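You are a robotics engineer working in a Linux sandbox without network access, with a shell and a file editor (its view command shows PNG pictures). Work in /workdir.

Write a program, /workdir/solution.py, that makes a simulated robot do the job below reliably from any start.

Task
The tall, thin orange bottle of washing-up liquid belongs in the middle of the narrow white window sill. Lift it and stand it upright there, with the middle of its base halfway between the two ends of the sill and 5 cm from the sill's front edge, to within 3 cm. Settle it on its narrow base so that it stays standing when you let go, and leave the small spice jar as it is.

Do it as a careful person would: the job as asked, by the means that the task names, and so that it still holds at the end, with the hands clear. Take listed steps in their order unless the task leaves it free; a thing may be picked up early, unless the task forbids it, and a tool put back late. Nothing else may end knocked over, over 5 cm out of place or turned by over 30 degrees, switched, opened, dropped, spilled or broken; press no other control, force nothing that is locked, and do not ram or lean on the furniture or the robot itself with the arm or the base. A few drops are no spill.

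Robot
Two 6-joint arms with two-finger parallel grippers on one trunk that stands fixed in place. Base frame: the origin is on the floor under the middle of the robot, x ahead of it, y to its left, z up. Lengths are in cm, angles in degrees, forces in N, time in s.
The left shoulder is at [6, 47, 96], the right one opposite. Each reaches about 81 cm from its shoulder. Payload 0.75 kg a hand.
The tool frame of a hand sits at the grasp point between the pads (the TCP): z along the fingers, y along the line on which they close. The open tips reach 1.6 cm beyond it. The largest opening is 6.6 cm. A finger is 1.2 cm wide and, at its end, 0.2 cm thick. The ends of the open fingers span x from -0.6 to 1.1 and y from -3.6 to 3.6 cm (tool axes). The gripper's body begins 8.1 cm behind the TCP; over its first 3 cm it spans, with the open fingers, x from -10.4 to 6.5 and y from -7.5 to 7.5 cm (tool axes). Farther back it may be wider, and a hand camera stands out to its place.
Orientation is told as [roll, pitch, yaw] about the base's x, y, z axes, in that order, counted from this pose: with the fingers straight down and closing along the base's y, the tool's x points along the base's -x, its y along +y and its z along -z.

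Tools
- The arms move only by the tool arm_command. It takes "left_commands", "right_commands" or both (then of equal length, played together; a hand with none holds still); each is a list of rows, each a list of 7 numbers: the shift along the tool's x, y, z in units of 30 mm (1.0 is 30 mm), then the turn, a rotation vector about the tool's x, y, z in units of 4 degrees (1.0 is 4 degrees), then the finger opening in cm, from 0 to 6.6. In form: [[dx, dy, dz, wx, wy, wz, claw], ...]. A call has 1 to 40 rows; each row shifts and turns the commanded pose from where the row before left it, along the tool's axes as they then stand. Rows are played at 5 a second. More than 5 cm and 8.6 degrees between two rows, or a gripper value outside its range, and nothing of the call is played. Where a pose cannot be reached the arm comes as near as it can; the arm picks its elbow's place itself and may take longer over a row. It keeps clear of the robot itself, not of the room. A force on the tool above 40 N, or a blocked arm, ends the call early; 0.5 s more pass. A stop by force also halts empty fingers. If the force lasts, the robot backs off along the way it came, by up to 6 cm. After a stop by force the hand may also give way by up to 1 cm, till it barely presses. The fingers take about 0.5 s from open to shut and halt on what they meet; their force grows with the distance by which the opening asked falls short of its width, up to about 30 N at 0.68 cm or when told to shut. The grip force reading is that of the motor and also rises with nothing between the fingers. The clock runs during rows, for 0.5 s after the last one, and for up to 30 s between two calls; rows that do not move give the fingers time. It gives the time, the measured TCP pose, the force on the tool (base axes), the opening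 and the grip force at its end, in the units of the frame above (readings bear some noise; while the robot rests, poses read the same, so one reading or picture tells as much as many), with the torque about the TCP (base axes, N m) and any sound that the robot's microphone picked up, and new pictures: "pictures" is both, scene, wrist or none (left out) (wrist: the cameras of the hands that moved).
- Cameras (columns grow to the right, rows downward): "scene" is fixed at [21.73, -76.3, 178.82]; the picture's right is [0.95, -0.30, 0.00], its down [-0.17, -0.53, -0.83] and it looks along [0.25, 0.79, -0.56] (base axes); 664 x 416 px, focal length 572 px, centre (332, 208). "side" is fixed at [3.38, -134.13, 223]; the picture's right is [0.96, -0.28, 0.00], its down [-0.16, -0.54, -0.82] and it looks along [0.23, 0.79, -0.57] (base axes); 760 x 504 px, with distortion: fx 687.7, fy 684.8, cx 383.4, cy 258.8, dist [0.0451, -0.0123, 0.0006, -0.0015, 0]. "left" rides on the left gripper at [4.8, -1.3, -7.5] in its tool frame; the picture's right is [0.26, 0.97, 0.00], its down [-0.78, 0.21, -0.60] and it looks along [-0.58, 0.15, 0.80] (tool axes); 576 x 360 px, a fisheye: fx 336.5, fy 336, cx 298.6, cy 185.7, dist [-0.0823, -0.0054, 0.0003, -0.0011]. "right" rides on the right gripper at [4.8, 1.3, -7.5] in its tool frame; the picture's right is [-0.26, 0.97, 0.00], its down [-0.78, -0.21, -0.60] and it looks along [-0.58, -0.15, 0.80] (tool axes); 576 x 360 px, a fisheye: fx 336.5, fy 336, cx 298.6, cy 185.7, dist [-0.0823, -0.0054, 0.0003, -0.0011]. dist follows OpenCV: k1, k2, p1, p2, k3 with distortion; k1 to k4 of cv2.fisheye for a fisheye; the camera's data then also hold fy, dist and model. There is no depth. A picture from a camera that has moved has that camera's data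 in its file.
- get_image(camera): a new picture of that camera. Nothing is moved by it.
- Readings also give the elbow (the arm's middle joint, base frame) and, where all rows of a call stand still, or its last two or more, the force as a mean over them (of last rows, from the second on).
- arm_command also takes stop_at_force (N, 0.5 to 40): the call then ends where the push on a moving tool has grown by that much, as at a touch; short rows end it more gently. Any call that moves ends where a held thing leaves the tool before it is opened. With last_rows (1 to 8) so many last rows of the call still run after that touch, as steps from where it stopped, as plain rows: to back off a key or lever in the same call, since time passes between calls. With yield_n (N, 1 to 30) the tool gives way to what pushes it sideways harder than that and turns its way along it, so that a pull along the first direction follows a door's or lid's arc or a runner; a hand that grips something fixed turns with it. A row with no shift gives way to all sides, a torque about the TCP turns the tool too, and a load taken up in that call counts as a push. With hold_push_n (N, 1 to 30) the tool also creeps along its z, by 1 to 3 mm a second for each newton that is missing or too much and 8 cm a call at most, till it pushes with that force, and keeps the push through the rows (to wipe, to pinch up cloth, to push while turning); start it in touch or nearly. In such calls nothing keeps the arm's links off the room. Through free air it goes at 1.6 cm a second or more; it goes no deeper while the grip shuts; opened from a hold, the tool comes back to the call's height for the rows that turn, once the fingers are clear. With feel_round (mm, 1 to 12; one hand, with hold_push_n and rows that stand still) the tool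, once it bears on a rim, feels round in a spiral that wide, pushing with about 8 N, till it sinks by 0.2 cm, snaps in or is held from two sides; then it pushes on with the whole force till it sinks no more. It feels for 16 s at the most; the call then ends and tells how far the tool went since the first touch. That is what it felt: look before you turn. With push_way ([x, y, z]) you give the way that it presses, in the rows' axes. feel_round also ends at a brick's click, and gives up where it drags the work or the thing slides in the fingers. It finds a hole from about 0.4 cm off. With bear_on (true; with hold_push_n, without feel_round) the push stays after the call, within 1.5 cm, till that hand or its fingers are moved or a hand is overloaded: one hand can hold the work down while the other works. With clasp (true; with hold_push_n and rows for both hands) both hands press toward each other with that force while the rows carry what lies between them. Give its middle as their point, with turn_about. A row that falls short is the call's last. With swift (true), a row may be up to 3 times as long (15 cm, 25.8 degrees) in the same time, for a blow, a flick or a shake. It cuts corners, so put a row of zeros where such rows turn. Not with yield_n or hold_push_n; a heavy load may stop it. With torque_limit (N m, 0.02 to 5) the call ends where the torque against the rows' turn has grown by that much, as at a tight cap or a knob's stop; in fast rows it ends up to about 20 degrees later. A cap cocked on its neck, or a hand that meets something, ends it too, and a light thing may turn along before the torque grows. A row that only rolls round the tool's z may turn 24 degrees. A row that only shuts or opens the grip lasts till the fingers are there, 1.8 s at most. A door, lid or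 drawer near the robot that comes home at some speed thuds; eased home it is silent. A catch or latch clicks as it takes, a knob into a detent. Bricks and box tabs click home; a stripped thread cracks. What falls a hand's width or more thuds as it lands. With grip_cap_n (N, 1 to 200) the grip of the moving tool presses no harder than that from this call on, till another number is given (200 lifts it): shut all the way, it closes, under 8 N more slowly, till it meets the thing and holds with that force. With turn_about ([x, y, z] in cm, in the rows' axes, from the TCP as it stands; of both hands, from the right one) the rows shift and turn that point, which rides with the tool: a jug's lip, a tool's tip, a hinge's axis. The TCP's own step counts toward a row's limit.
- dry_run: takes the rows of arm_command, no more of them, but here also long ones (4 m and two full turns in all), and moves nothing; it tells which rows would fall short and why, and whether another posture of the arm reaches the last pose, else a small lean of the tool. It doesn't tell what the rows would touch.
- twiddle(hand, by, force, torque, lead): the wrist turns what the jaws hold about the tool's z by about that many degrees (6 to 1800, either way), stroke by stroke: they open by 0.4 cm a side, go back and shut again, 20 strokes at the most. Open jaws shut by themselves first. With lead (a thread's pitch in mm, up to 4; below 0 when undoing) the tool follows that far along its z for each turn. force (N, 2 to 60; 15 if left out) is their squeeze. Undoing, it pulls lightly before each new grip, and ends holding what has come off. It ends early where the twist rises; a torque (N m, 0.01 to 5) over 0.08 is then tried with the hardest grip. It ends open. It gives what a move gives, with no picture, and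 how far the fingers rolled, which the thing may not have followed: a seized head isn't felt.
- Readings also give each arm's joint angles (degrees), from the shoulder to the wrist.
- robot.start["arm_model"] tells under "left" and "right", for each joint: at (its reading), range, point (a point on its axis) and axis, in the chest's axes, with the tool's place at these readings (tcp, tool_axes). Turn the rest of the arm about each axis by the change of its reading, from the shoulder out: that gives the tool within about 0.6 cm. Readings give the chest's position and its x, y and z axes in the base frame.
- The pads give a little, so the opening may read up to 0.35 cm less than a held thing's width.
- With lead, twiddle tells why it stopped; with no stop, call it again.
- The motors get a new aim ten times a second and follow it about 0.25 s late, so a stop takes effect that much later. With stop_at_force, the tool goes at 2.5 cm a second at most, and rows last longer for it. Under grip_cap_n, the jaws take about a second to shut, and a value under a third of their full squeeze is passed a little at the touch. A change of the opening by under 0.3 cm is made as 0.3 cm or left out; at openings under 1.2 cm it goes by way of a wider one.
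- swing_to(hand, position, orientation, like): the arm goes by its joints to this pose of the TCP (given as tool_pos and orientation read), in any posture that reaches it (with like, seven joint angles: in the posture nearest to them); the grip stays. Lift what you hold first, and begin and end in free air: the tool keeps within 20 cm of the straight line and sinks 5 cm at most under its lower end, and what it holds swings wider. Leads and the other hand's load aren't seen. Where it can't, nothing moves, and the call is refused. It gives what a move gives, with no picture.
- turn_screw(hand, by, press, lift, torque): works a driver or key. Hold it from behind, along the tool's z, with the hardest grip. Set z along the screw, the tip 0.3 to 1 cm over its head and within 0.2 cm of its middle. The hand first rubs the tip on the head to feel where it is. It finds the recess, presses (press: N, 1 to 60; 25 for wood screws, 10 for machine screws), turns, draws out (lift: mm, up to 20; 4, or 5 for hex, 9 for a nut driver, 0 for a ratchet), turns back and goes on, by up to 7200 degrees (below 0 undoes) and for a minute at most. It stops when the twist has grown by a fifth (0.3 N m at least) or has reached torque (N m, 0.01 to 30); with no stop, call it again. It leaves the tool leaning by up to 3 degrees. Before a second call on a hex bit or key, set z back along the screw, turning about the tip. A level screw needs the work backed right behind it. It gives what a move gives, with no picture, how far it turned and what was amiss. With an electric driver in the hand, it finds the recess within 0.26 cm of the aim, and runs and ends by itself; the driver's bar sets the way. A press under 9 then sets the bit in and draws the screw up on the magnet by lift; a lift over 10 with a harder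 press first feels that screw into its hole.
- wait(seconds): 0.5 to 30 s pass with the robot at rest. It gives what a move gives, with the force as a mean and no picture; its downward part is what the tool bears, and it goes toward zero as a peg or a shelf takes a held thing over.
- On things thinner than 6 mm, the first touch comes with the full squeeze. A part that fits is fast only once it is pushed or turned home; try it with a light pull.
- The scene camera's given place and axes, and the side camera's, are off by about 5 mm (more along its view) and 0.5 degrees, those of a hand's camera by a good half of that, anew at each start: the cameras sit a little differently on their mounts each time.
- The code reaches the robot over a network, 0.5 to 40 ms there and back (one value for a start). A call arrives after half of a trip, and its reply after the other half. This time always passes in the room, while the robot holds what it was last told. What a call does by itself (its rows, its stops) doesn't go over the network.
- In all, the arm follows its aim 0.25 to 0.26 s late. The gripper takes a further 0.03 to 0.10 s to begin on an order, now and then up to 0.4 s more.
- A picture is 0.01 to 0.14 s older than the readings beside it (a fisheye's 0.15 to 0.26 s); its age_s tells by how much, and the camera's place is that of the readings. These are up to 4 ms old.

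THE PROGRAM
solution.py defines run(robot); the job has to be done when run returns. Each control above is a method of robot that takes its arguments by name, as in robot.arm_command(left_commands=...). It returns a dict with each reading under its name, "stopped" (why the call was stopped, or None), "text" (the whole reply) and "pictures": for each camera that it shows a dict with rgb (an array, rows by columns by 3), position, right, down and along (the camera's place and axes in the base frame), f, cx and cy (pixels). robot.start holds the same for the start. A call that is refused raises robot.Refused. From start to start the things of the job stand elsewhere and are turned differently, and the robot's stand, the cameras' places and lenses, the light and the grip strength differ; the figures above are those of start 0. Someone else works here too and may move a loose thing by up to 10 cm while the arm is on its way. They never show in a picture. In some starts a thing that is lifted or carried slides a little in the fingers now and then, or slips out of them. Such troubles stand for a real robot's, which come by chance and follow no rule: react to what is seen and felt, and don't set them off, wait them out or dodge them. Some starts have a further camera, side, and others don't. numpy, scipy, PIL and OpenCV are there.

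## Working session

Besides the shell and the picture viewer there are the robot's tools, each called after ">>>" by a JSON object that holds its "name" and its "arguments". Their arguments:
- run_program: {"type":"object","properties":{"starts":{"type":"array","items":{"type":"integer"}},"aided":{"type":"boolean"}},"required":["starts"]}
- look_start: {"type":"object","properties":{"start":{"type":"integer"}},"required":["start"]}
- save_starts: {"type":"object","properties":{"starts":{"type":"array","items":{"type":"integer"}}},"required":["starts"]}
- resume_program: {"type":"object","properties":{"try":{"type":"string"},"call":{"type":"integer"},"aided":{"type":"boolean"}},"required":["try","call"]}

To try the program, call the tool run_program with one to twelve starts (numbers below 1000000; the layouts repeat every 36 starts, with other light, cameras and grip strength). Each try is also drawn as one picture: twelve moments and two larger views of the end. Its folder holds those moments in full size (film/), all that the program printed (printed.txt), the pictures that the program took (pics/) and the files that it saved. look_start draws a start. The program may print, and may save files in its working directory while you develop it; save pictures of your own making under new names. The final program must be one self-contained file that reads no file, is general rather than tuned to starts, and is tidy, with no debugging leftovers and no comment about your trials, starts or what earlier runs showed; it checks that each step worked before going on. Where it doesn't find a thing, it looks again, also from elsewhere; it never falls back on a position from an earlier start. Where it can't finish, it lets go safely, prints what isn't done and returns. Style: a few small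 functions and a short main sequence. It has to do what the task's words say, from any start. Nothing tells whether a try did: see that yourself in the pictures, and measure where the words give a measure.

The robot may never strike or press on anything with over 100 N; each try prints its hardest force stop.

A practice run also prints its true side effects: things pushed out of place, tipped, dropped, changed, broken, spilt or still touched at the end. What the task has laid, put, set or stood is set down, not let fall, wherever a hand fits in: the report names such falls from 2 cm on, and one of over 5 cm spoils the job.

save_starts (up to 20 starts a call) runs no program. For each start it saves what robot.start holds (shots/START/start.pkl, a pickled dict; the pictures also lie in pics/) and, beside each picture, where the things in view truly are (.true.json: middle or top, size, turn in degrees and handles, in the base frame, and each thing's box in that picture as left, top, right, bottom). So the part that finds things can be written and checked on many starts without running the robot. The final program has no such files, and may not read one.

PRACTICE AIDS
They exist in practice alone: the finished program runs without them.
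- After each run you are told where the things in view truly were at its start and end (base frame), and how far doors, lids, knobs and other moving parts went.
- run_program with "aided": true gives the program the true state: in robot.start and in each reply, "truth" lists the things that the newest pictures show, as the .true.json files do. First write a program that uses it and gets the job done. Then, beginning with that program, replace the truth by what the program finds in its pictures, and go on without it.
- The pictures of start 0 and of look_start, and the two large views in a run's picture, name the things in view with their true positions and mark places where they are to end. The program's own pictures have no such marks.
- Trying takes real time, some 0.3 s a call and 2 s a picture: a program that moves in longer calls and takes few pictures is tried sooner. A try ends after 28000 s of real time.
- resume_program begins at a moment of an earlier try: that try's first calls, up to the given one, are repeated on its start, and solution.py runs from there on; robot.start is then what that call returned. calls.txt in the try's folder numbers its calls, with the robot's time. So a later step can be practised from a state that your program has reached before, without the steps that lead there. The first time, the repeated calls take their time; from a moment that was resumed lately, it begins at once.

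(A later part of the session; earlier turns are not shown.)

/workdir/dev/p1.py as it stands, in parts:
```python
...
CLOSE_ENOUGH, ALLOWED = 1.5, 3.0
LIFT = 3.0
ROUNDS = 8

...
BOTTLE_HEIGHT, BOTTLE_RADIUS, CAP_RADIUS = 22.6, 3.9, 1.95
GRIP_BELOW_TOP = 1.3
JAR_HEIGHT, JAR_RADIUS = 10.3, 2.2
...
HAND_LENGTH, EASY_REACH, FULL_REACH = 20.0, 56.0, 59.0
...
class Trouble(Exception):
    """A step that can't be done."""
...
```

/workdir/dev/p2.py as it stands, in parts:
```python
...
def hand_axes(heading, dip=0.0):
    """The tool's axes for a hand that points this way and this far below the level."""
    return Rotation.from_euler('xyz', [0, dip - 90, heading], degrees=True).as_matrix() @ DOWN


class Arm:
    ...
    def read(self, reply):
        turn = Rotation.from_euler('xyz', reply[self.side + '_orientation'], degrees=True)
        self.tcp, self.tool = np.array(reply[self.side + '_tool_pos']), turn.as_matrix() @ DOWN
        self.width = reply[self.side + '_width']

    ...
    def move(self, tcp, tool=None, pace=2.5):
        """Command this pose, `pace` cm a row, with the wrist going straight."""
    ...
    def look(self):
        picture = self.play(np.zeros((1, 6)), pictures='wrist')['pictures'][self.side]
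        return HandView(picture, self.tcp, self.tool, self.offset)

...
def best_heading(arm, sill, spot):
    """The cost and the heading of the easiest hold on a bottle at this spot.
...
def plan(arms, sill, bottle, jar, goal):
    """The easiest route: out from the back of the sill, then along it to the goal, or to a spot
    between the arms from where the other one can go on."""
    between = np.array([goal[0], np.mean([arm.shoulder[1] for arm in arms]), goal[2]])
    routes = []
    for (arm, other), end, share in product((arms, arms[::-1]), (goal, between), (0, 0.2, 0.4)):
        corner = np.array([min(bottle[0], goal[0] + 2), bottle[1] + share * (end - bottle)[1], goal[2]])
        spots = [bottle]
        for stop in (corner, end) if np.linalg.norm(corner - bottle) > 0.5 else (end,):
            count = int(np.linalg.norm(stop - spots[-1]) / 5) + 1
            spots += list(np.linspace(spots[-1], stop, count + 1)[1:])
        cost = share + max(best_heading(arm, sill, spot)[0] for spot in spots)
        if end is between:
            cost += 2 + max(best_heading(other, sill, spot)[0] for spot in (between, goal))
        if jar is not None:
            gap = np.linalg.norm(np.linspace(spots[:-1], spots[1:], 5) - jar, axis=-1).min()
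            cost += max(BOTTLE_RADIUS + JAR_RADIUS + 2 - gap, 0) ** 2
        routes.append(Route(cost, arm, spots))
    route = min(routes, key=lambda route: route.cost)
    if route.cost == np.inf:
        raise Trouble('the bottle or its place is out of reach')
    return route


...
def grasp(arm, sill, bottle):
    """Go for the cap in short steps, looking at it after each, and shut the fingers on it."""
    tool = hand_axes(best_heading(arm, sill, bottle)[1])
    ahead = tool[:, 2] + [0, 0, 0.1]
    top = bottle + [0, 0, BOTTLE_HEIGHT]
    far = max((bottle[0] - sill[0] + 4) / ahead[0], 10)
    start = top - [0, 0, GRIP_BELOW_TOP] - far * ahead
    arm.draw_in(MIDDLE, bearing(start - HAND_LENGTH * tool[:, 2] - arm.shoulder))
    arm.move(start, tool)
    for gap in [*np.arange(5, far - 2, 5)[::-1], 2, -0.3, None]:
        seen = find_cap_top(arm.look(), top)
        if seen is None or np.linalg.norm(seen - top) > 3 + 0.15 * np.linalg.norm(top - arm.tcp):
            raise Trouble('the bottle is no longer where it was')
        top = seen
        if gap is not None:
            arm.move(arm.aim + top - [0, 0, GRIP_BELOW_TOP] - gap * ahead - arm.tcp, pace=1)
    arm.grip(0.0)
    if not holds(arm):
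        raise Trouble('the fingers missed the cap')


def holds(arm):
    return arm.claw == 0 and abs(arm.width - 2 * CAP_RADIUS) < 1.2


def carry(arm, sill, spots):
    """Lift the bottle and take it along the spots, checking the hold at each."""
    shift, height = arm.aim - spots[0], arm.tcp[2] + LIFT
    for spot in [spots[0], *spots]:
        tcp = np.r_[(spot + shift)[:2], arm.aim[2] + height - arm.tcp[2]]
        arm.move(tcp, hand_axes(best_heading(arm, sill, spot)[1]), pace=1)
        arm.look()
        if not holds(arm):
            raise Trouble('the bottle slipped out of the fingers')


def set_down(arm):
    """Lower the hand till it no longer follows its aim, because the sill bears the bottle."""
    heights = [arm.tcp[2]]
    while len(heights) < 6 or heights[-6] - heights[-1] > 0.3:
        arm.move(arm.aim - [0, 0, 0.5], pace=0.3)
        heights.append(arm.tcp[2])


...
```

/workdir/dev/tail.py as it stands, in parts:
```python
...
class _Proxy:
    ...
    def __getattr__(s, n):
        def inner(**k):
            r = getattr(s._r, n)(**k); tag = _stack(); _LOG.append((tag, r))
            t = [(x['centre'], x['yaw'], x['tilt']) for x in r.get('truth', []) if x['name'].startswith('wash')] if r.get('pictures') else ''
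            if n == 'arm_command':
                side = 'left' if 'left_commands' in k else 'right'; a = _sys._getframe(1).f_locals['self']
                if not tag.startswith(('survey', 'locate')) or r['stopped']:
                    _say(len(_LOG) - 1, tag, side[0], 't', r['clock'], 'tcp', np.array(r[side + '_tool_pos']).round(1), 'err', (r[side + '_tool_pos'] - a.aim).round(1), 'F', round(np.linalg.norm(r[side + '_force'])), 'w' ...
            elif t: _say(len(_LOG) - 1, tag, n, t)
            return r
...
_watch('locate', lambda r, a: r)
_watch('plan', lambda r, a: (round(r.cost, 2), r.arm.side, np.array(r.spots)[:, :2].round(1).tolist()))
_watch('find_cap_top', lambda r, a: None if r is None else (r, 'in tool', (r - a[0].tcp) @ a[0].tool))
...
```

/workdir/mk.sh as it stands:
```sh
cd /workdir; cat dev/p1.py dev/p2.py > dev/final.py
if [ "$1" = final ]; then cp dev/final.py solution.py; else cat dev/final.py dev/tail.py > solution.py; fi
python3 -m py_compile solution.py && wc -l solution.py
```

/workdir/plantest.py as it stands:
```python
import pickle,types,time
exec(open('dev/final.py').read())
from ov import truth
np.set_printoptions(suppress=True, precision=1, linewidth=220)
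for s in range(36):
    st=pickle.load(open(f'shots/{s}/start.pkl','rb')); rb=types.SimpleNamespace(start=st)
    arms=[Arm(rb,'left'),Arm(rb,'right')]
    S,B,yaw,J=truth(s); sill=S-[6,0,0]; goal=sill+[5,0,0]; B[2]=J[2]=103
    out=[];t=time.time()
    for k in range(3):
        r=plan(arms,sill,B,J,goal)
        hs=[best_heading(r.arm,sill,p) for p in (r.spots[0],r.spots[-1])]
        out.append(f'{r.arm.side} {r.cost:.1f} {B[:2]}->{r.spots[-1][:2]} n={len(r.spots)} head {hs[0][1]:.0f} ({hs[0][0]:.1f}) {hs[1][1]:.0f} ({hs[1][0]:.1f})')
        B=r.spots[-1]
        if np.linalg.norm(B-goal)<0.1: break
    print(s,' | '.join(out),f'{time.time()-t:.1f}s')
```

View /workdir/runs/008_start0/film.png

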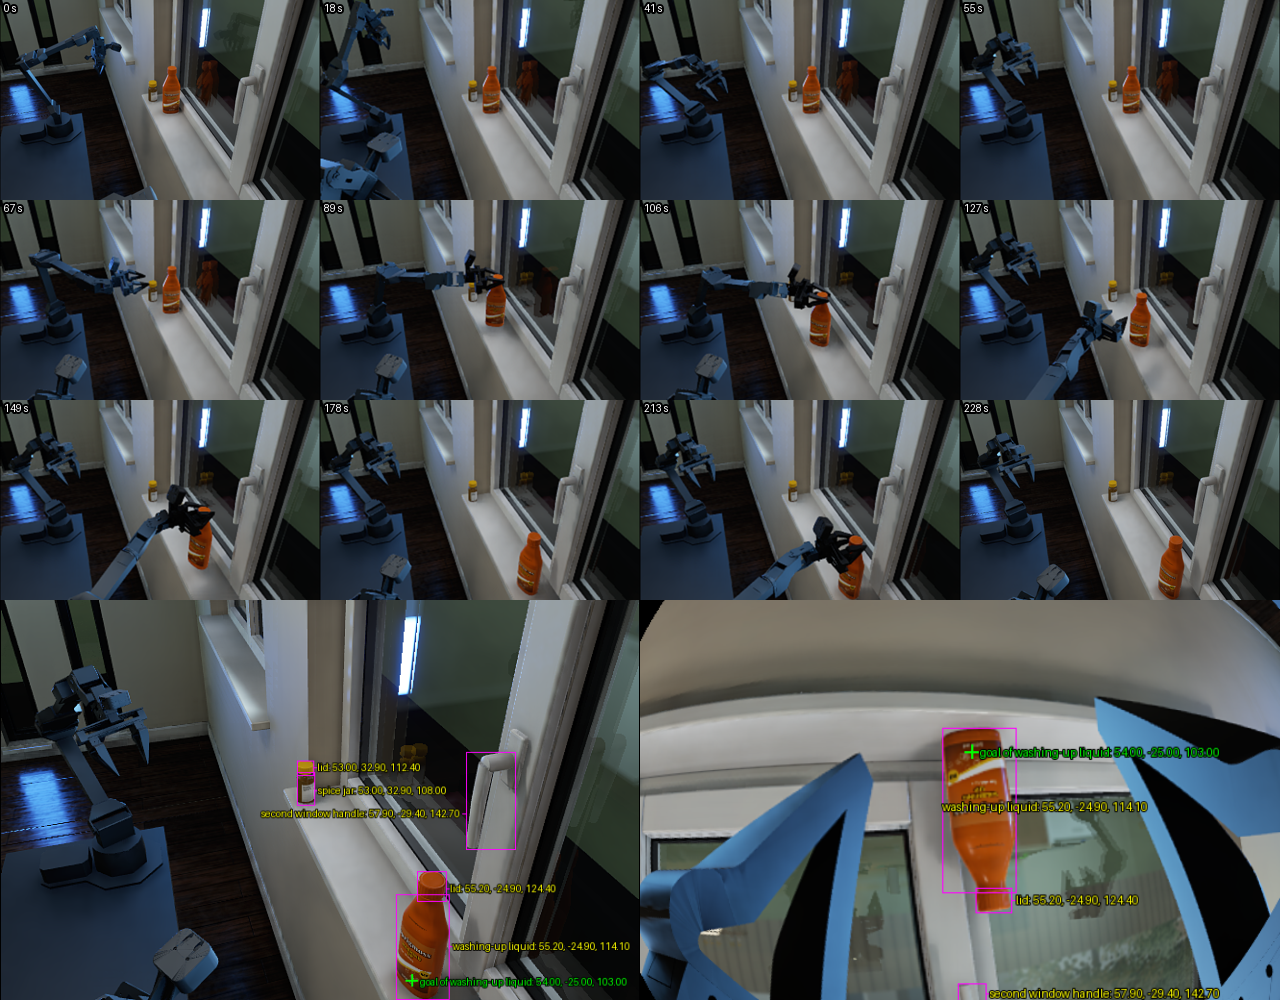

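```bash
cd /workdir && python3 - <<'EOF'
s=open('dev/p1.py').read()
s=s.replace("LIFT = 3.0\n","LIFT, LEAST_LIFT = 3.0, 1.7\n").replace("GRIP_BELOW_TOP = 1.3","GRIP_BELOW_TOP = 1.5")
open('dev/p1.py','w').write(s)
s=open('dev/p2.py').read()
s=s.replace("between = np.array([goal[0], np.mean","between = np.array([goal[0] - 1, np.mean")
s=s.replace('''            count = int(np.linalg.norm(stop - spots[-1]) / 5) + 1
            spots += list(np.linspace(spots[-1], stop, count + 1)[1:])
''','''            shares = np.linspace(0, 1, int(2 * np.linalg.norm(stop - spots[-1]) ** 0.5) + 2)[1:] ** 2
            spots += list(spots[-1] + shares[:, None] * (stop - spots[-1]))
''')
s=s.replace("[*np.arange(5, far - 2, 5)[::-1], 2, -0.3, None]","[*np.arange(10, far - 2, 5)[::-1], 6.5, 4, 1.5, -0.2, None]").replace("/ ahead[0], 10)","/ ahead[0], 11)")
old=s[s.index("def carry"):s.index("def set_down")]
new='''def carry(arm, sill, spots):
    """Lift the bottle and take it along the spots, checking its height and the hold at each."""
    shift, stood = (arm.tcp - spots[0]) @ arm.aim_tool, arm.tcp[2]
    for spot in [spots[0], *spots]:
        tool = hand_axes(best_heading(arm, sill, spot)[1])
        tcp = spot + tool @ shift
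        out = np.linalg.norm((tcp - HAND_LENGTH * tool[:, 2] - arm.shoulder)[:2])
        ceiling = arm.shoulder[2] + np.sqrt(max(EASY_REACH ** 2 - out ** 2, 0))
        tcp[2] = arm.aim[2] - arm.tcp[2] + np.clip(ceiling, stood + LEAST_LIFT, stood + LIFT)
        arm.move(tcp, tool, pace=1)
        arm.look()
        if not holds(arm):
            raise Trouble('the bottle slipped out of the fingers')


'''
s=s.replace(old,new)
open('dev/p2.py','w').write(s)
s=open('dev/tail.py').read()
s=s.replace("np.array(r.spots)[:, :2].round(1).tolist()","r.spots[0], r.spots[-1], len(r.spots)")
s=s.replace("if not tag.startswith(('survey', 'locate')) or r['stopped']:","if not tag.startswith(('survey', 'locate', 'carry.move', 'grasp.move')) or r['stopped']:")
open('dev/tail.py','w').write(s)
EOF
sh mk.sh; python3 plantest.py | awk '{print $1,$2,$3}' | tr '\n' ';'
```

```text
574 solution.py
0 left 2.7;1 left 2.0;2 right 0.0;3 right 0.0;4 left 0.1;5 left 2.0;6 left 0.1;7 left 2.0;8 left 2.7;9 right 0.0;10 left 0.0;11 left 0.1;12 right 1.7;13 left 0.1;14 left 2.0;15 left 0.0;16 left 2.0;17 left 2.0;18 right 0.0;19 left 2.0;20 left 0.0;21 left 0.1;22 right 0.0;23 left 0.0;24 left 2.0;25 left 0.0;26 right 0.0;27 left 2.0;28 right 2.7;29 left 2.0;30 right 0.0;31 left 0.0;32 right 0.0;33 left 2.0;34 left 0.1;35 left 0.1;
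```

>>> {"name": "run_program", "arguments": {"starts": [8,28,5,4,3,12,16,1,6,9], "aided": true}}

```text
start 8: the program ran to its end; ended at 186 s after 156 calls; force stops 0; side effects: none; picture: runs/009_start8/film.png
truly, at the start (base frame, cm): washing-up liquid middle [57.5, 17.8, 114.1], turned 81.0 degrees; fourth window sill top [55.0, -5.0, 103.0], turned -90.0 degrees; lid middle [53.0, 48.0, 112.4], turned 90.0 degrees; spice jar middle [53.0, 48.0, 108.0], turned 90.0 degrees; lid middle [57.5, 17.8, 124.4], turned 82.0 degrees
truly, at the end (base frame, cm): washing-up liquid middle [53.0, -4.8, 114.1], turned 46.0 degrees; fourth window sill top [55.0, -5.0, 103.0], turned -90.0 degrees; lid middle [53.0, 48.0, 112.4], turned 90.0 degrees; spice jar middle [53.0, 48.0, 108.0], turned 90.0 degrees
truly, parts that move: second window handle turns from 0 (shut) to 90 (open) degrees: 0 at the start, 0 to 0 on the way, 0 at the end
Done: the bottle stands 1.3 cm from its place.

start 28: the program ran to its end; ended at 188 s after 142 calls; force stops 0; side effects: none; picture: runs/009_start28/film.png
truly, at the start (base frame, cm): washing-up liquid middle [49.7, -4.1, 114.1], turned 36.0 degrees; fourth window sill top [45.0, -10.0, 103.0], turned -90.0 degrees; lid middle [43.0, 27.7, 112.4], turned 90.0 degrees; spice jar middle [43.0, 27.7, 108.0], turned 90.0 degrees
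truly, at the end (base frame, cm): washing-up liquid middle [43.9, -7.5, 114.1], turned 51.0 degrees; fourth window sill top [45.0, -10.0, 103.0], turned -90.0 degrees; lid middle [43.0, 27.7, 112.4], turned 90.0 degrees; spice jar middle [43.0, 27.7, 108.0], turned 90.0 degrees; lid middle [43.9, -7.5, 124.4], turned 51.0 degrees; second window handle middle [47.9, -14.4, 142.7], turned to 0.0 degrees (shut 0.0, open 90.0)
truly, parts that move: second window handle turns from 0 (shut) to 90 (open) degrees: 0 at the start, 0 to 0 on the way, 0 at the end
Starting over: the bottle is no longer where it was.
Starting over: the bottle is no longer where it was.
Starting over: the bottle is no longer where it was.
Done: the bottle stands 1.2 cm from its place.

start 5: the program ran to its end; ended at 261 s after 206 calls; force stops 0; side effects: dish soap tipped; picture: runs/009_start5/film.png
truly, at the start (base frame, cm): washing-up liquid middle [42.3, 43.6, 114.1], turned -150.0 degrees; fourth window sill top [45.0, -10.0, 103.0], turned -90.0 degrees; lid middle [42.7, 52.9, 112.4], turned 90.0 degrees; lid middle [42.3, 43.6, 124.4], turned -150.0 degrees; spice jar middle [42.7, 52.9, 108.0], turned 90.0 degrees
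truly, at the end (base frame, cm): washing-up liquid middle [45.3, 10.5, 105.5], turned -153.0 degrees; fourth window sill top [45.0, -10.0, 103.0], turned -90.0 degrees; lid middle [40.7, 19.7, 105.5], turned -153.0 degrees; lid middle [42.7, 52.9, 112.4], turned 90.0 degrees; spice jar middle [42.7, 52.9, 108.0], turned 90.0 degrees; second window handle middle [47.9, -14.4, 142.7], turned to 0.0 degrees (shut 0.0, open 90.0)
truly, parts that move: second window handle turns from 0 (shut) to 90 (open) degrees: 0 at the start, 0 to 0 on the way, 0 at the end
Starting over: the left arm was stopped: stopped in row 4 (left hand): the held thing left the tool; the commanded pose is now the measured one.
Starting over: the right arm was stopped: stopped in row 3 (right hand): the held thing left the tool; the commanded pose is now the measured one.
Not done: the bottle was not found standing on the sill.

start 4: the program ran to its end; ended at 164 s after 127 calls; force stops 0; side effects: none; picture: runs/009_start4/film.png
truly, at the start (base frame, cm): washing-up liquid middle [41.7, 32.7, 114.1], turned -149.0 degrees; fourth window sill top [40.0, -10.0, 103.0], turned -90.0 degrees; lid middle [38.0, 42.5, 112.4], turned 90.0 degrees; spice jar middle [38.0, 42.5, 108.0], turned 90.0 degrees; lid middle [41.7, 32.7, 124.4], turned -148.0 degrees; second window handle middle [42.9, -14.4, 142.7], turned to 0.0 degrees (shut 0.0, open 90.0)
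truly, at the end (base frame, cm): washing-up liquid middle [38.7, -12.2, 114.1], turned 166.0 degrees; fourth window sill top [40.0, -10.0, 103.0], turned -90.0 degrees; lid middle [38.7, -12.2, 124.4], turned 166.0 degrees; lid middle [38.0, 42.5, 112.4], turned 90.0 degrees; spice jar middle [38.0, 42.5, 108.0], turned 90.0 degrees; second window handle middle [42.9, -14.4, 142.7], turned to 0.0 degrees (shut 0.0, open 90.0)
truly, parts that move: second window handle turns from 0 (shut) to 90 (open) degrees: 0 at the start, 0 to 0 on the way, 0 at the end
Starting over: the bottle is no longer where it was.
Done: the bottle stands 1.4 cm from its place.

start 3: the program ran to its end; ended at 243 s after 174 calls; force stops 0; side effects: none; picture: runs/009_start3/film.png
truly, at the start (base frame, cm): washing-up liquid middle [39.3, -14.4, 114.1], turned 6.0 degrees; fourth window sill top [40.0, -10.0, 103.0], turned -90.0 degrees; lid middle [38.0, 20.0, 112.4], turned 90.0 degrees; spice jar middle [38.0, 20.0, 108.0], turned 90.0 degrees; lid middle [39.3, -14.4, 124.4], turned 6.0 degrees; second window handle middle [42.9, -14.4, 142.7], turned to 0.0 degrees (shut 0.0, open 90.0)
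truly, at the end (base frame, cm): washing-up liquid middle [39.1, -8.9, 114.1], turned 11.0 degrees; fourth window sill top [40.0, -10.0, 103.0], turned -90.0 degrees; lid middle [38.0, 20.0, 112.4], turned 90.0 degrees; spice jar middle [38.0, 20.0, 108.0], turned 90.0 degrees; lid middle [39.1, -8.9, 124.4], turned 11.0 degrees; second window handle middle [42.9, -14.4, 142.7], turned to 0.0 degrees (shut 0.0, open 90.0)
truly, parts that move: second window handle turns from 0 (shut) to 90 (open) degrees: 0 at the start, 0 to 0 on the way, 0 at the end; second window sash turns from 0 (shut) to 80 (open) degrees: 0 at the start, 0 to 0 on the way, 0 at the end
Starting over: the bottle is no longer where it was.
Starting over: the bottle is no longer where it was.
Starting over: the bottle is no longer where it was.
Starting over: the bottle is no longer where it was.
Starting over: the bottle is no longer where it was.
Starting over: the bottle is no longer where it was.
Starting over: the bottle is no longer where it was.
Not done: the bottle is still not in its place.

start 12: the program ran to its end; ended at 522 s after 448 calls; force stops 0; side effects: none; picture: runs/009_start12/film.png
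truly, at the start (base frame, cm): washing-up liquid middle [39.2, 11.7, 114.1], turned -8.0 degrees; fourth window sill top [40.0, -20.0, 103.0], turned -90.0 degrees; second window handle middle [42.9, -24.4, 142.7], turned to 0.0 degrees (shut 0.0, open 90.0)
truly, at the end (base frame, cm): washing-up liquid middle [38.7, -18.7, 114.1], turned -58.0 degrees; fourth window sill top [40.0, -20.0, 103.0], turned -90.0 degrees; lid middle [38.0, 20.3, 112.4], turned 90.0 degrees; spice jar middle [38.0, 20.3, 108.0], turned 90.0 degrees; lid middle [38.7, -18.7, 124.4], turned -58.0 degrees; second window handle middle [42.9, -24.4, 142.7], turned to 0.0 degrees (shut 0.0, open 90.0)
truly, parts that move: second window handle turns from 0 (shut) to 90 (open) degrees: 0 at the start, 0 to 0 on the way, 0 at the end
Not done: the bottle is still not in its place.

start 16: the program ran to its end; ended at 200 s after 167 calls; force stops 0; side effects: none; picture: runs/009_start16/film.png
truly, at the start (base frame, cm): washing-up liquid middle [49.3, 31.3, 114.1], turned 23.0 degrees; lid middle [43.0, 44.6, 112.4], turned 90.0 degrees; spice jar middle [43.0, 44.6, 108.0], turned 90.0 degrees; lid middle [49.3, 31.3, 124.4], turned 23.0 degrees
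truly, at the end (base frame, cm): washing-up liquid middle [44.5, -8.6, 114.1], turned -11.0 degrees; fourth window sill top [45.0, -10.0, 103.0], turned -90.0 degrees; lid middle [43.0, 44.6, 112.4], turned 90.0 degrees; spice jar middle [43.0, 44.6, 108.0], turned 90.0 degrees; lid middle [44.5, -8.6, 124.4], turned -11.0 degrees; second window handle middle [47.9, -14.4, 142.7], turned to 0.0 degrees (shut 0.0, open 90.0)
truly, parts that move: second window handle turns from 0 (shut) to 90 (open) degrees: 0 at the start, 0 to 0 on the way, 0 at the end
Done: the bottle stands 0.3 cm from its place.

start 1: the program ran to its end; ended at 188 s after 159 calls; force stops 0; side effects: none; picture: runs/009_start1/film.png
truly, at the start (base frame, cm): washing-up liquid middle [42.2, 11.0, 114.1], turned 135.0 degrees; lid middle [43.8, 30.0, 112.4], turned 90.0 degrees; spice jar middle [43.8, 30.0, 108.0], turned 90.0 degrees; lid middle [42.2, 11.0, 124.4], turned 135.0 degrees; second window handle middle [42.9, -19.4, 142.7], turned to 0.0 degrees (shut 0.0, open 90.0)
truly, at the end (base frame, cm): washing-up liquid middle [39.1, -14.3, 114.1], turned 119.0 degrees; fourth window sill top [40.0, -15.0, 103.0], turned -90.0 degrees; lid middle [39.1, -14.3, 124.4], turned 119.0 degrees; lid middle [43.8, 30.0, 112.4], turned 90.0 degrees; spice jar middle [43.8, 30.0, 108.0], turned 90.0 degrees; second window handle middle [42.9, -19.4, 142.7], turned to 0.0 degrees (shut 0.0, open 90.0)
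truly, parts that move: second window handle turns from 0 (shut) to 90 (open) degrees: 0 at the start, 0 to 0 on the way, 0 at the end
Done: the bottle stands 0.3 cm from its place.

start 6: the program ran to its end; ended at 141 s after 114 calls; force stops 0; side effects: none; picture: runs/009_start6/film.png
truly, at the start (base frame, cm): washing-up liquid middle [45.5, 16.1, 114.1], turned -112.0 degrees; fourth window sill top [40.0, -10.0, 103.0], turned -90.0 degrees; lid middle [43.2, 35.0, 112.4], turned 90.0 degrees; spice jar middle [43.2, 35.0, 108.0], turned 90.0 degrees; lid middle [45.5, 16.1, 124.4], turned -112.0 degrees; second window handle middle [42.9, -14.4, 142.7], turned to 0.0 degrees (shut 0.0, open 90.0)
truly, at the end (base frame, cm): washing-up liquid middle [40.3, -9.7, 114.1], turned -144.0 degrees; fourth window sill top [40.0, -10.0, 103.0], turned -90.0 degrees; lid middle [43.2, 35.0, 112.4], turned 90.0 degrees; spice jar middle [43.2, 35.0, 108.0], turned 90.0 degrees; lid middle [40.3, -9.7, 124.4], turned -144.0 degrees; second window handle middle [42.9, -14.4, 142.7], turned to 0.0 degrees (shut 0.0, open 90.0)
truly, parts that move: second window handle turns from 0 (shut) to 90 (open) degrees: 0 at the start, 0 to 0 on the way, 0 at the end
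Done: the bottle stands 1.3 cm from its place.

start 9: the program ran to its end; ended at 134 s after 109 calls; force stops 0; side effects: none; picture: runs/009_start9/film.png
truly, at the start (base frame, cm): washing-up liquid middle [44.3, 1.0, 114.1], turned -175.0 degrees; fourth window sill top [40.0, -10.0, 103.0], turned -90.0 degrees; lid middle [38.0, 20.0, 112.4], turned 90.0 degrees; spice jar middle [38.0, 20.0, 108.0], turned 90.0 degrees; second window handle middle [42.9, -14.4, 142.7], turned to 0.0 degrees (shut 0.0, open 90.0)
truly, at the end (base frame, cm): washing-up liquid middle [38.7, -9.9, 114.1], turned -178.0 degrees; fourth window sill top [40.0, -10.0, 103.0], turned -90.0 degrees; lid middle [38.0, 20.0, 112.4], turned 90.0 degrees; spice jar middle [38.0, 20.0, 108.0], turned 90.0 degrees; lid middle [38.7, -9.9, 124.4], turned -178.0 degrees; second window handle middle [42.9, -14.4, 142.7], turned to 0.0 degrees (shut 0.0, open 90.0)
truly, parts that move: second window handle turns from 0 (shut) to 90 (open) degrees: 0 at the start, 0 to 0 on the way, 0 at the end
Done: the bottle stands 1.3 cm from its place.
```

```bash
cd /workdir && cat > lg.sh <<'EOF'
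# lg.sh RUN [pattern]
grep -v 'fixed_views' runs/$1/out.txt | grep -E "${2:-.}" | sed -E 's/ q \[[^]]*\]//; s/np.float64//g; s/array//g; s/  */ /g' | cut -c1-210
EOF
sh lg.sh 009_start5 | grep -v 'grasp.look\|find_lid' | sed -n '5,200p' | grep -n '' | awk 'NR<=200' | cut -d: -f2- | head -110
```

```text
 >> survey [ 38.95 -10.2 102.95]
 >> locate (([ 42.24, 42.6 , 102.95]), ([ 42.3 , 52.53, 102.95]))
 >> plan (2.0, 'left', ([ 42.24, 42.6 , 102.95]), ([ 42.95, 0.01, 102.95]), 15)
44 grasp.draw_in.move l t 65.6 tcp [ 13.4 31.7 121.1] err [-0.2 0.2 0.1] F 5 w 6.6 0 
 >> find_cap_top (([ 45.07, 45.13, 126.58]), 'in tool', ([-3.36, 1.68, 14.67]))
 >> find_cap_top (([ 43.79, 44.62, 127. ]), 'in tool', ([-2.95, -0.15, 5.19]))
 >> find_cap_top (([ 43.51, 44.5 , 126.78]), 'in tool', ([-1.64, -0.01, 3.68]))
 >> find_cap_top (([ 42.79, 44.16, 126.55]), 'in tool', ([-1.41, -0.09, 0.64]))
 >> find_cap_top (([ 42.89, 44.34, 126.84]), 'in tool', ([-1.82, 0.15, -0.11]))
55 grasp.grip l t 80.7 tcp [ 43.1 44.2 125. ] err [-0.1 0. -0.2] F 9 w 3.45 33 
56 carry.move l t 82.8 tcp [ 43.1 44.2 127.9] err [ 0. -0. -0.3] F 1 w 0.0 24 stopped in row 4 (left hand): the held thing left the tool; the commanded pose is now the measured one 
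57 let_go.grip l t 84.5 tcp [ 43.1 44.2 128. ] err [-0. -0. 0.1] F 5 w 6.55 0 
58 let_go.look l t 85.3 tcp [ 43.1 44.2 128. ] err [-0. -0. 0.1] F 6 w 6.55 0 [([42.2, 43.8, 114.1], -151.0, 0)]
59 let_go.move l t 87.6 tcp [ 35.1 41.5 128.9] err [ 0.1 -0.3 -0.1] F 12 w 6.55 0 
60 let_go.draw_in.move l t 91.7 tcp [ 17.6 34.1 120.6] err [ 0.1 0. -0.4] F 8 w 6.55 0 
 >> locate (([ 42.08, 43.48, 102.95]), ([ 42.14, 53.33, 102.95]))
 >> plan (2.0, 'left', ([ 42.08, 43.48, 102.95]), ([ 42.95, 0.01, 102.95]), 15)
67 grasp.draw_in.move l t 98.8 tcp [ 19.8 36.8 120.9] err [ 0. 0.4 -0.1] F 9 w 6.55 0 
68 grasp.draw_in.move l t 100.3 tcp [ 13.8 31.7 120.9] err [ 0.1 0.2 -0.1] F 3 w 6.55 0 
 >> find_cap_top (([ 44.94, 45.25, 126.58]), 'in tool', ([-3.34, 0.72, 14.36]))
 >> find_cap_top (([ 43.17, 44.48, 126.52]), 'in tool', ([-2.5 , -0.29, 4.68]))
 >> find_cap_top (([ 43.09, 44.48, 126.46]), 'in tool', ([-1.81, 0.06, 3.95]))
 >> find_cap_top (([ 43. , 44.56, 126.74]), 'in tool', ([-2.13, 0.06, 1.43]))
 >> find_cap_top (([ 42.47, 44.19, 126.34]), 'in tool', ([-0.89, -0.18, -0.78]))
79 grasp.grip l t 115.2 tcp [ 43.2 44.6 125.5] err [-0.2 0.1 -0.1] F 9 w 3.36 33 
81 carry.look l t 117.3 tcp [ 43.2 44.6 127.7] err [-0. -0. -0.8] F 14 w 3.36 33 [([42.0, 44.0, 116.4], -151.0, 1)]
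83 carry.look l t 118.8 tcp [ 43.2 44.6 128.5] err [-0.1 -0. -0.8] F 18 w 3.36 33 [([42.0, 44.1, 117.2], -151.0, 1)]
85 carry.look l t 120.3 tcp [ 43.2 44.4 128.6] err [ 0. 0. -0.7] F 17 w 3.36 33 [([42.1, 43.9, 117.2], -151.0, 1)]
87 carry.look l t 121.8 tcp [ 43.2 43.7 128.6] err [-0. 0.1 -0.5] F 9 w 3.33 33 [([42.1, 43.2, 117.3], -152.0, 0)]
89 carry.look l t 123.5 tcp [ 43.2 42.5 128.5] err [-0.1 -0. -0.5] F 10 w 3.36 33 [([42.1, 42.0, 117.2], -154.0, 0)]
91 carry.look l t 125.4 tcp [ 43.3 41. 128.3] err [-0.1 0.1 -0.6] F 12 w 3.36 33 [([42.1, 40.6, 117.0], -157.0, 1)]
93 carry.look l t 127.3 tcp [ 43.4 39. 128.3] err [-0.1 0.2 -0.8] F 15 w 3.36 33 [([42.2, 38.7, 117.0], -160.0, 0)]
95 carry.look l t 129.2 tcp [ 43.5 36.4 128.5] err [-0.1 0. -0.8] F 18 w 3.36 33 [([42.3, 36.0, 117.1], -163.0, 0)]
97 carry.look l t 131.1 tcp [ 43.6 33.5 128.4] err [-0.1 0.1 -0.9] F 17 w 3.33 33 [([42.3, 33.3, 117.0], -168.0, 1)]
99 carry.look l t 133.2 tcp [ 43.9 29.9 128.6] err [ 0.1 -0. -0.8] F 18 w 3.33 33 [([42.6, 29.9, 117.2], -172.0, 1)]
101 carry.look l t 135.3 tcp [ 44. 26. 128.3] err [ 0. -0. -0.9] F 17 w 3.33 33 [([42.7, 26.0, 117.0], -177.0, 1)]
103 carry.look l t 137.6 tcp [ 44.1 21.7 128.5] err [ 0. 0. -0.9] F 17 w 3.33 33 [([42.8, 21.9, 117.1], 179.0, 1)]
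105 carry.look l t 139.9 tcp [ 44.3 16.8 128.3] err [ 0.1 -0.1 -1. ] F 19 w 3.33 33 [([43.0, 17.1, 116.9], 174.0, 1)]
107 carry.look l t 142.4 tcp [ 44.5 11.6 128.4] err [ 0.2 -0.1 -1.1] F 21 w 3.33 33 [([43.2, 12.1, 117.0], 170.0, 1)]
109 carry.look l t 144.9 tcp [ 44.7 5.8 128.3] err [ 0.3 -0.2 -1.3] F 23 w 3.33 33 [([43.5, 6.3, 116.8], 165.0, 1)]
111 carry.look l t 147.6 tcp [ 44.8 -0.3 128.2] err [ 0.3 -0.3 -1.5] F 26 w 3.33 33 [([43.6, 0.3, 116.8], 161.0, 1)]
112 let_go.set_down.move l t 148.6 tcp [ 44.9 -0.3 128.2] err [ 0.3 -0.3 -1.1] F 6 w 3.33 33 
113 let_go.set_down.move l t 149.6 tcp [ 44.9 -0.4 127.5] err [ 0.4 -0.4 -1.2] F 7 w 3.33 33 
114 let_go.set_down.move l t 150.5 tcp [ 45. -0.5 126.8] err [ 0.4 -0.5 -1.5] F 8 w 3.31 33 
115 let_go.set_down.move l t 151.5 tcp [ 45. -0.6 126.1] err [ 0.4 -0.6 -1.6] F 9 w 3.31 33 
116 let_go.set_down.move l t 152.4 tcp [ 45. -0.7 125.7] err [ 0.5 -0.7 -1.5] F 16 w 3.31 33 
117 let_go.set_down.move l t 153.3 tcp [ 44.9 -0.6 125.7] err [ 0.4 -0.6 -1. ] F 20 w 3.31 33 
118 let_go.set_down.move l t 154.3 tcp [ 44.8 -0.4 125.7] err [ 0.2 -0.4 -0.6] F 19 w 3.31 33 
119 let_go.set_down.move l t 155.2 tcp [ 44.7 -0.3 125.7] err [ 0.1 -0.3 -0.1] F 19 w 3.31 33 
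120 let_go.set_down.move l t 156.2 tcp [ 44.6 -0.2 125.7] err [ 0.1 -0.1 0.4] F 19 w 3.31 33 
121 let_go.set_down.move l t 157.1 tcp [ 44.5 -0. 125.7] err [-0. 0. 0.9] F 22 w 3.31 33 
122 let_go.look l t 157.9 tcp [ 44.5 0. 125.7] err [-0.1 0.1 1. ] F 20 w 3.31 33 [([43.5, 0.5, 114.2], 162.0, 1)]
123 let_go.grip l t 159.7 tcp [ 44.5 0. 125.7] err [-0. 0.1 1. ] F 5 w 3.33 20 
124 let_go.grip l t 161.0 tcp [ 44.5 0. 125.7] err [-0. 0.1 1. ] F 4 w 3.66 1 
125 let_go.grip l t 162.4 tcp [ 44.5 0. 125.7] err [-0. 0.1 1. ] F 4 w 4.55 0 
126 let_go.grip l t 164.4 tcp [ 44.5 0. 125.7] err [-0. 0.1 0.9] F 5 w 6.55 0 
127 let_go.look l t 165.1 tcp [ 44.5 0. 125.7] err [-0. 0.1 0.9] F 3 w 6.55 0 [([43.6, 0.6, 114.1], 163.0, 0)]
128 let_go.move l t 167.9 tcp [ 35.3 4.1 124.4] err [ 0.4 -0.9 -1.4] F 16 w 6.55 0 
129 let_go.draw_in.move l t 172.8 tcp [ 11.6 30.4 120.4] err [ 0. -0.2 -0.6] F 8 w 6.55 0 
 >> locate (([ 43.34, 0.48, 102.95]), ([ 42.48, 52.72, 102.95]))
 >> plan (0.0, 'right', ([ 43.34, 0.48, 102.95]), ([ 43.95, -10.2 , 102.95]), 8)
136 grasp.draw_in.move r t 178.8 tcp [ 10.9 -30.2 120.8] err [-0.1 0.2 -0.2] F 3 w 6.6 0 
 >> find_cap_top (([ 43.31, 3.69, 128.38]), 'in tool', ([-6.31, 2.61, 12.43]))
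 >> find_cap_top (([ 42.97, 2.63, 127.53]), 'in tool', ([-1.37, -0.92, 5.72]))
 >> find_cap_top (([ 42.8 , 2.62, 127.52]), 'in tool', ([-1.9 , 0.14, 3.78]))
 >> find_cap_top (([ 42.49, 2.31, 127.2 ]), 'in tool', ([-1.37, -0.16, 1.03]))
 >> find_cap_top (([ 42.41, 2.22, 127.17]), 'in tool', ([-1.45, 0. , -0.27]))
147 grasp.grip r t 194.7 tcp [ 42.7 2.4 125.7] err [-0. 0.3 -0.8] F 19 w 3.45 33 
149 carry.look r t 196.8 tcp [ 43. 3. 127.7] err [ 0.3 0.6 -1.9] F 27 w 3.45 33 [([43.7, 1.2, 116.0], 163.0, 1)]
151 carry.look r t 198.5 tcp [ 43. 3.1 128.8] err [ 0.3 0.6 -1.8] F 28 w 3.47 32 [([43.6, 1.4, 117.1], 163.0, 1)]
153 carry.look r t 200.0 tcp [ 43. 3.1 128.7] err [ 0.3 0.9 -1.8] F 4 w 3.47 33 [([43.6, 1.4, 117.0], 164.0, 2)]
155 carry.look r t 201.5 tcp [ 43.2 3.1 127.7] err [ 0.5 1.6 -2.8] F 16 w 3.47 33 [([43.7, 1.2, 116.0], 163.0, 2)]
157 carry.look r t 203.2 tcp [ 43.6 2.6 127.3] err [ 0.8 2.2 -4.3] F 16 w 3.47 33 [([43.9, 0.6, 115.6], 163.0, 4)]
159 carry.look r t 205.1 tcp [ 43.6 1.2 128.8] err [ 0.7 2.3 -4.2] F 14 w 3.47 33 [([43.8, -0.8, 117.2], 162.0, 4)]
161 carry.look r t 206.8 tcp [ 43.8 -0.9 129.2] err [ 0.6 2.1 -3.7] F 18 w 3.5 33 [([43.9, -2.9, 117.5], 161.0, 3)]
162 carry.move r t 208.6 tcp [ 43.7 -4. 130.3] err [ 0.4 1.4 -2.1] F 4 w 0.0 25 stopped in row 3 (right hand): the held thing left the tool; the commanded pose is now the measured one 
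163 let_go.grip r t 210.4 tcp [ 43.7 -4. 130.2] err [-0.1 0. -0.1] F 9 w 6.55 0 
164 let_go.look r t 211.1 tcp [ 43.7 -4. 130.2] err [-0.1 0. -0.1] F 8 w 6.55 0 [([45.3, 10.5, 105.5], -153.0, 90)]
165 let_go.move r t 213.7 tcp [ 35.1 -6.9 130.9] err [ 0.2 0.7 -0.7] F 18 w 6.55 0 
166 let_go.draw_in.move r t 218.6 tcp [ 11.4 -30.6 121.2] err [ 0. -0.1 0.2] F 6 w 6.55 0 
```

```bash
cd /workdir && for s in 28 4 3 12; do echo == $s; sh lg.sh 009_start$s '>> (surv|loca|find_front|find_ends|find_cap)|let_go.look|grasp.grip' | sed -E "s/'in tool', //; s/ err \[[^]]*\]//; s/ >> //" | awk '{print substr($0,1,125)}' | head -$([ $s = 12 ] && echo 36 || echo 24); done
```

```text
== 28
find_front_edge [ 38.65 0. 103.1 ]
find_ends (([-74.2, 55.4]), (129.6))
survey [ 38.65 -9.4 103.1 ]
locate (([ 48.85, -4.2 , 103.1 ]), ([ 42.91, 27.36, 103.1 ]))
find_cap_top (([ 53.66, -3.99, 128.06]), ([-5.74, -0.74, 19.31]))
48 let_go.look r t 72.5 tcp [ 34.4 -5.8 122.4] F 12 w 6.59 0 [([49.7, -4.1, 114.1], 36.0, 0)]
locate (([ 49.5 , -4.55, 103.1 ]), ([ 42.1 , 27.95, 103.1 ]))
find_cap_top (([ 54.92, -9.48, 127.55]), ([-5.82, -0.37, 26.3 ]))
61 let_go.look l t 92.2 tcp [ 34.4 7.1 122. ] F 10 w 6.59 0 [([49.7, -4.1, 114.1], 36.0, 0)]
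locate (([ 49.52, -4.63, 103.1 ]), ([ 43.2 , 27.35, 103.1 ]))
find_cap_top (([ 55.37, -9.6 , 127.68]), ([-6.11, -0.28, 26.74]))
74 let_go.look l t 110.0 tcp [ 34.4 7.1 121.9] F 12 w 6.59 0 [([49.7, -4.1, 114.1], 36.0, 0)]
locate (([ 49.39, -4.45, 103.1 ]), ([ 43.08, 27.44, 103.1 ]))
find_cap_top (([ 53.73, -3.95, 128.1 ]), ([-5.84, -0.37, 19.28]))
find_cap_top (([ 51.51, -4.1 , 126.89]), ([-1.13, 0.04, 7.76]))
find_cap_top (([ 51.27, -4.07, 126.94]), ([-1.99, 0.2 , 6.27]))
find_cap_top (([ 51.33, -4. , 127.16]), ([-2.42, 0.01, 4.06]))
find_cap_top (([ 50.68, -4.07, 126.75]), ([-1.24, -0.07, 0.84]))
find_cap_top (([ 50.47, -4.09, 126.69]), ([-1.38, -0.06, -0.36]))
95 grasp.grip r t 137.9 tcp [ 50.8 -4. 125.3] F 21 w 3.39 20 
129 let_go.look r t 168.8 tcp [ 45.1 -7.9 125.4] F 19 w 3.39 20 [([43.9, -8.0, 114.2], 51.0, 2)]
134 let_go.look r t 176.2 tcp [ 45.1 -7.8 125.4] F 1 w 6.59 0 [([43.9, -7.5, 114.1], 51.0, 0)]
locate (([ 43.67, -8.25, 103.1 ]), ([ 42.74, 27.67, 103.1 ]))
== 4
find_front_edge [ 34.45 0. 102.5 ]
find_ends (([-75.6, 55.6]), (131.2))
survey [ 34.45 -10. 102.5 ]
locate (([ 42.06, 33.2 , 102.5 ]), ([ 38.46, 42.73, 102.5 ]))
find_cap_top (([ 43.38, 31.48, 129.45]), ([-6.68, -1.92, 13.16]))
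48 let_go.look l t 72.8 tcp [ 30.2 32.8 122.7] F 5 w 6.61 0 [([41.7, 32.7, 114.1], -149.0, 0)]
locate (([ 42. , 32.41, 102.5 ]), ([ 38.37, 42.8 , 102.5 ]))
find_cap_top (([ 43.47, 31.55, 129.48]), ([-6.66, -0.98, 13.21]))
find_cap_top (([ 42.95, 31.99, 127.88]), ([-1.13, 0.4 , 6. ]))
find_cap_top (([ 42.72, 31.79, 127.61]), ([-1.36, -0.08, 3.86]))
find_cap_top (([ 42.49, 31.63, 127.42]), ([-1.76, -0.1 , 1.3 ]))
find_cap_top (([ 42.31, 31.66, 127.23]), ([-1.3 , 0.14, -0.45]))
68 grasp.grip l t 101.2 tcp [ 42.8 31.5 126. ] F 6 w 3.51 33 
114 let_go.look l t 145.9 tcp [ 39.1 -11.6 124.8] F 22 w 3.38 29 [([39.0, -10.8, 114.3], 167.0, 7)]
119 let_go.look l t 151.8 tcp [ 39.1 -11.7 124.2] F 10 w 6.61 0 [([38.9, -11.7, 114.2], 166.0, 2)]
locate (([ 39.1 , -11.31, 102.5 ]), ([ 38.39, 41.31, 102.5 ]))
== 3
find_front_edge [ 34.3 0. 102.8]
find_ends (([-75.4, 55.4]), (130.8))
survey [ 34.3 -10. 102.8]
locate (([ 38.75, -12.49, 102.8 ]), ([ 38.31, 19.57, 102.8 ]))
find_cap_top (([ 42.94, -13.54, 128.59]), ([-5.67, -2.74, 14.61]))
48 let_go.look r t 72.2 tcp [ 28.4 -16.7 122.9] F 4 w 6.6 0 [([39.3, -14.4, 114.1], 6.0, 0)]
locate (([ 39.6 , -14.93, 102.8 ]), ([ 38.16, 19.88, 102.8 ]))
find_cap_top (([ 42.82, -13.14, 128.4 ]), ([-5.34, 0.45, 14.84]))
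61 let_go.look r t 91.4 tcp [ 29. -18.6 123. ] F 5 w 6.6 0 [([39.3, -14.4, 114.1], 6.0, 0)]
locate (([ 39.73, -14.93, 102.8 ]), ([ 38.22, 19.66, 102.8 ]))
find_cap_top (([ 42.92, -13.09, 128.48]), ([-5.56, 0.66, 14.78]))
73 let_go.look r t 109.3 tcp [ 29.2 -18.7 122.9] F 4 w 6.6 0 [([39.3, -14.4, 114.1], 6.0, 0)]
locate (([ 39.65, -14.9 , 102.8 ]), ([ 38.75, 19.2 , 102.8 ]))
find_cap_top (([ 42.85, -13.14, 128.42]), ([-5.35, 0.57, 14.85]))
85 let_go.look r t 127.0 tcp [ 29.1 -18.7 123. ] F 5 w 6.6 0 [([39.3, -14.4, 114.1], 6.0, 0)]
locate (([ 39.68, -14.92, 102.8 ]), ([ 37.9 , 20.38, 102.8 ]))
find_cap_top (([ 42.87, -13.12, 128.41]), ([-5.32, 0.5 , 14.81]))
97 let_go.look r t 144.9 tcp [ 29.1 -18.6 123. ] F 5 w 6.6 0 [([39.3, -14.4, 114.1], 6.0, 0)]
locate (([ 39.74, -14.92, 102.8 ]), ([ 37.78, 20.58, 102.8 ]))
find_cap_top (([ 42.85, -13.12, 128.46]), ([-5.52, 0.62, 14.64]))
109 let_go.look r t 162.9 tcp [ 29.3 -18.6 122.9] F 4 w 6.6 0 [([39.3, -14.4, 114.1], 6.0, 0)]
locate (([ 39.62, -14.9 , 102.8 ]), ([ 38.45, 19.1 , 102.8 ]))
find_cap_top (([ 42.8 , -13.12, 128.43]), ([-5.52, 0.56, 14.68]))
121 let_go.look r t 180.9 tcp [ 29.2 -18.6 122.9] F 5 w 6.6 0 [([39.3, -14.4, 114.1], 6.0, 0)]
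== 12
find_front_edge [ 34.45 0. 102.2 ]
find_ends (([-87. , 45.6]), (132.6))
find_front_edge [ 34.45 0. 102.2 ]
find_ends (([-86.6, 45.6]), (132.2))
survey [ 34.45 -20.5 102.2 ]
locate (([ 39.35, 11.55, 102.2 ]), ([ 40.36, 24.98, 102.2 ]))
find_cap_top (([ 37.72, 15.44, 127.05]), ([-5.57, 3.77, 15.19]))
find_cap_top (([ 37.95, 14.07, 127.01]), ([-2.66, -1.16, 9.03]))
find_cap_top (([ 37.96, 13.89, 126.72]), ([-1.78, -0.34, 6.47]))
find_cap_top (([ 38.24, 14.13, 126.88]), ([-2.17, 0.06, 4.3 ]))
find_cap_top (([ 37.8 , 13.22, 126.22]), ([-1. , -0.51, 0.49]))
find_cap_top (([ 38.04, 13.71, 126.67]), ([-2.01, 0.29, 0.23]))
77 grasp.grip r t 106.7 tcp [ 38.1 13.4 124.8] F 8 w 3.67 33 
116 let_go.look r t 145.3 tcp [ 39.3 -18. 125.6] F 18 w 3.47 33 [([39.9, -18.8, 114.3], -42.0, 6)]
121 let_go.look r t 150.8 tcp [ 39.4 -18. 125.2] F 6 w 6.61 0 [([39.7, -18.1, 114.2], -42.0, 3)]
locate (([ 40.15, -17.75, 102.2 ]), ([ 39.46, 24.02, 102.2 ]))
find_cap_top (([ 39.42, -15.21, 128.01]), ([-5.37, 2.7 , 11.25]))
find_cap_top (([ 39.58, -15.71, 127.68]), ([-2.34, -0.49, 6.63]))
find_cap_top (([ 39.6 , -15.8 , 127.38]), ([-1.64, -0.23, 3.98]))
find_cap_top (([ 39.55, -15.86, 127.13]), ([-1.32, 0.04, 1.54]))
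find_cap_top (([ 39.37, -15.91, 126.93]), ([-1.35, -0.15, -0.48]))
141 grasp.grip r t 179.7 tcp [ 39.9 -15.7 125.7] F 11 w 3.58 33 
165 let_go.look r t 200.4 tcp [ 39.1 -18.1 125.9] F 18 w 3.42 28 [([39.1, -18.9, 114.3], -44.0, 6)]
170 let_go.look r t 205.9 tcp [ 39.1 -18.2 125.2] F 2 w 6.55 0 [([38.6, -18.3, 114.2], -44.0, 3)]
locate (([ 39.22, -17.69, 102.2 ]), ([ 39.78, 24.67, 102.2 ]))
find_cap_top (([ 38.47, -15.23, 128.14]), ([-5.56, 2.49, 11.2 ]))
find_cap_top (([ 38.54, -15.83, 127.69]), ([-2.15, -0.61, 6.57]))
find_cap_top (([ 38.53, -15.84, 127.39]), ([-1.74, -0.03, 4. ]))
find_cap_top (([ 38.38, -15.96, 127.06]), ([-1.21, -0.16, 1.28]))
find_cap_top (([ 38.31, -15.96, 126.9 ]), ([-1.26, 0.09, -0.29]))
189 grasp.grip r t 233.3 tcp [ 38.7 -16. 125.7] F 9 w 3.61 33 
212 let_go.look r t 253.1 tcp [ 38.7 -18.5 126. ] F 19 w 3.47 28 [([38.9, -19.4, 114.3], -48.0, 5)]
217 let_go.look r t 258.8 tcp [ 38.7 -18.6 125.3] F 6 w 6.61 0 [([38.5, -18.7, 114.2], -47.0, 3)]
locate (([ 38.9 , -18.23, 102.2 ]), ([ 39.46, 23.38, 102.2 ]))
find_cap_top (([ 38.25, -15.82, 128.14]), ([-5.7 , 2.55, 11.27]))
find_cap_top (([ 38.33, -16.37, 127.64]), ([-2.06, -0.68, 6.52]))
```

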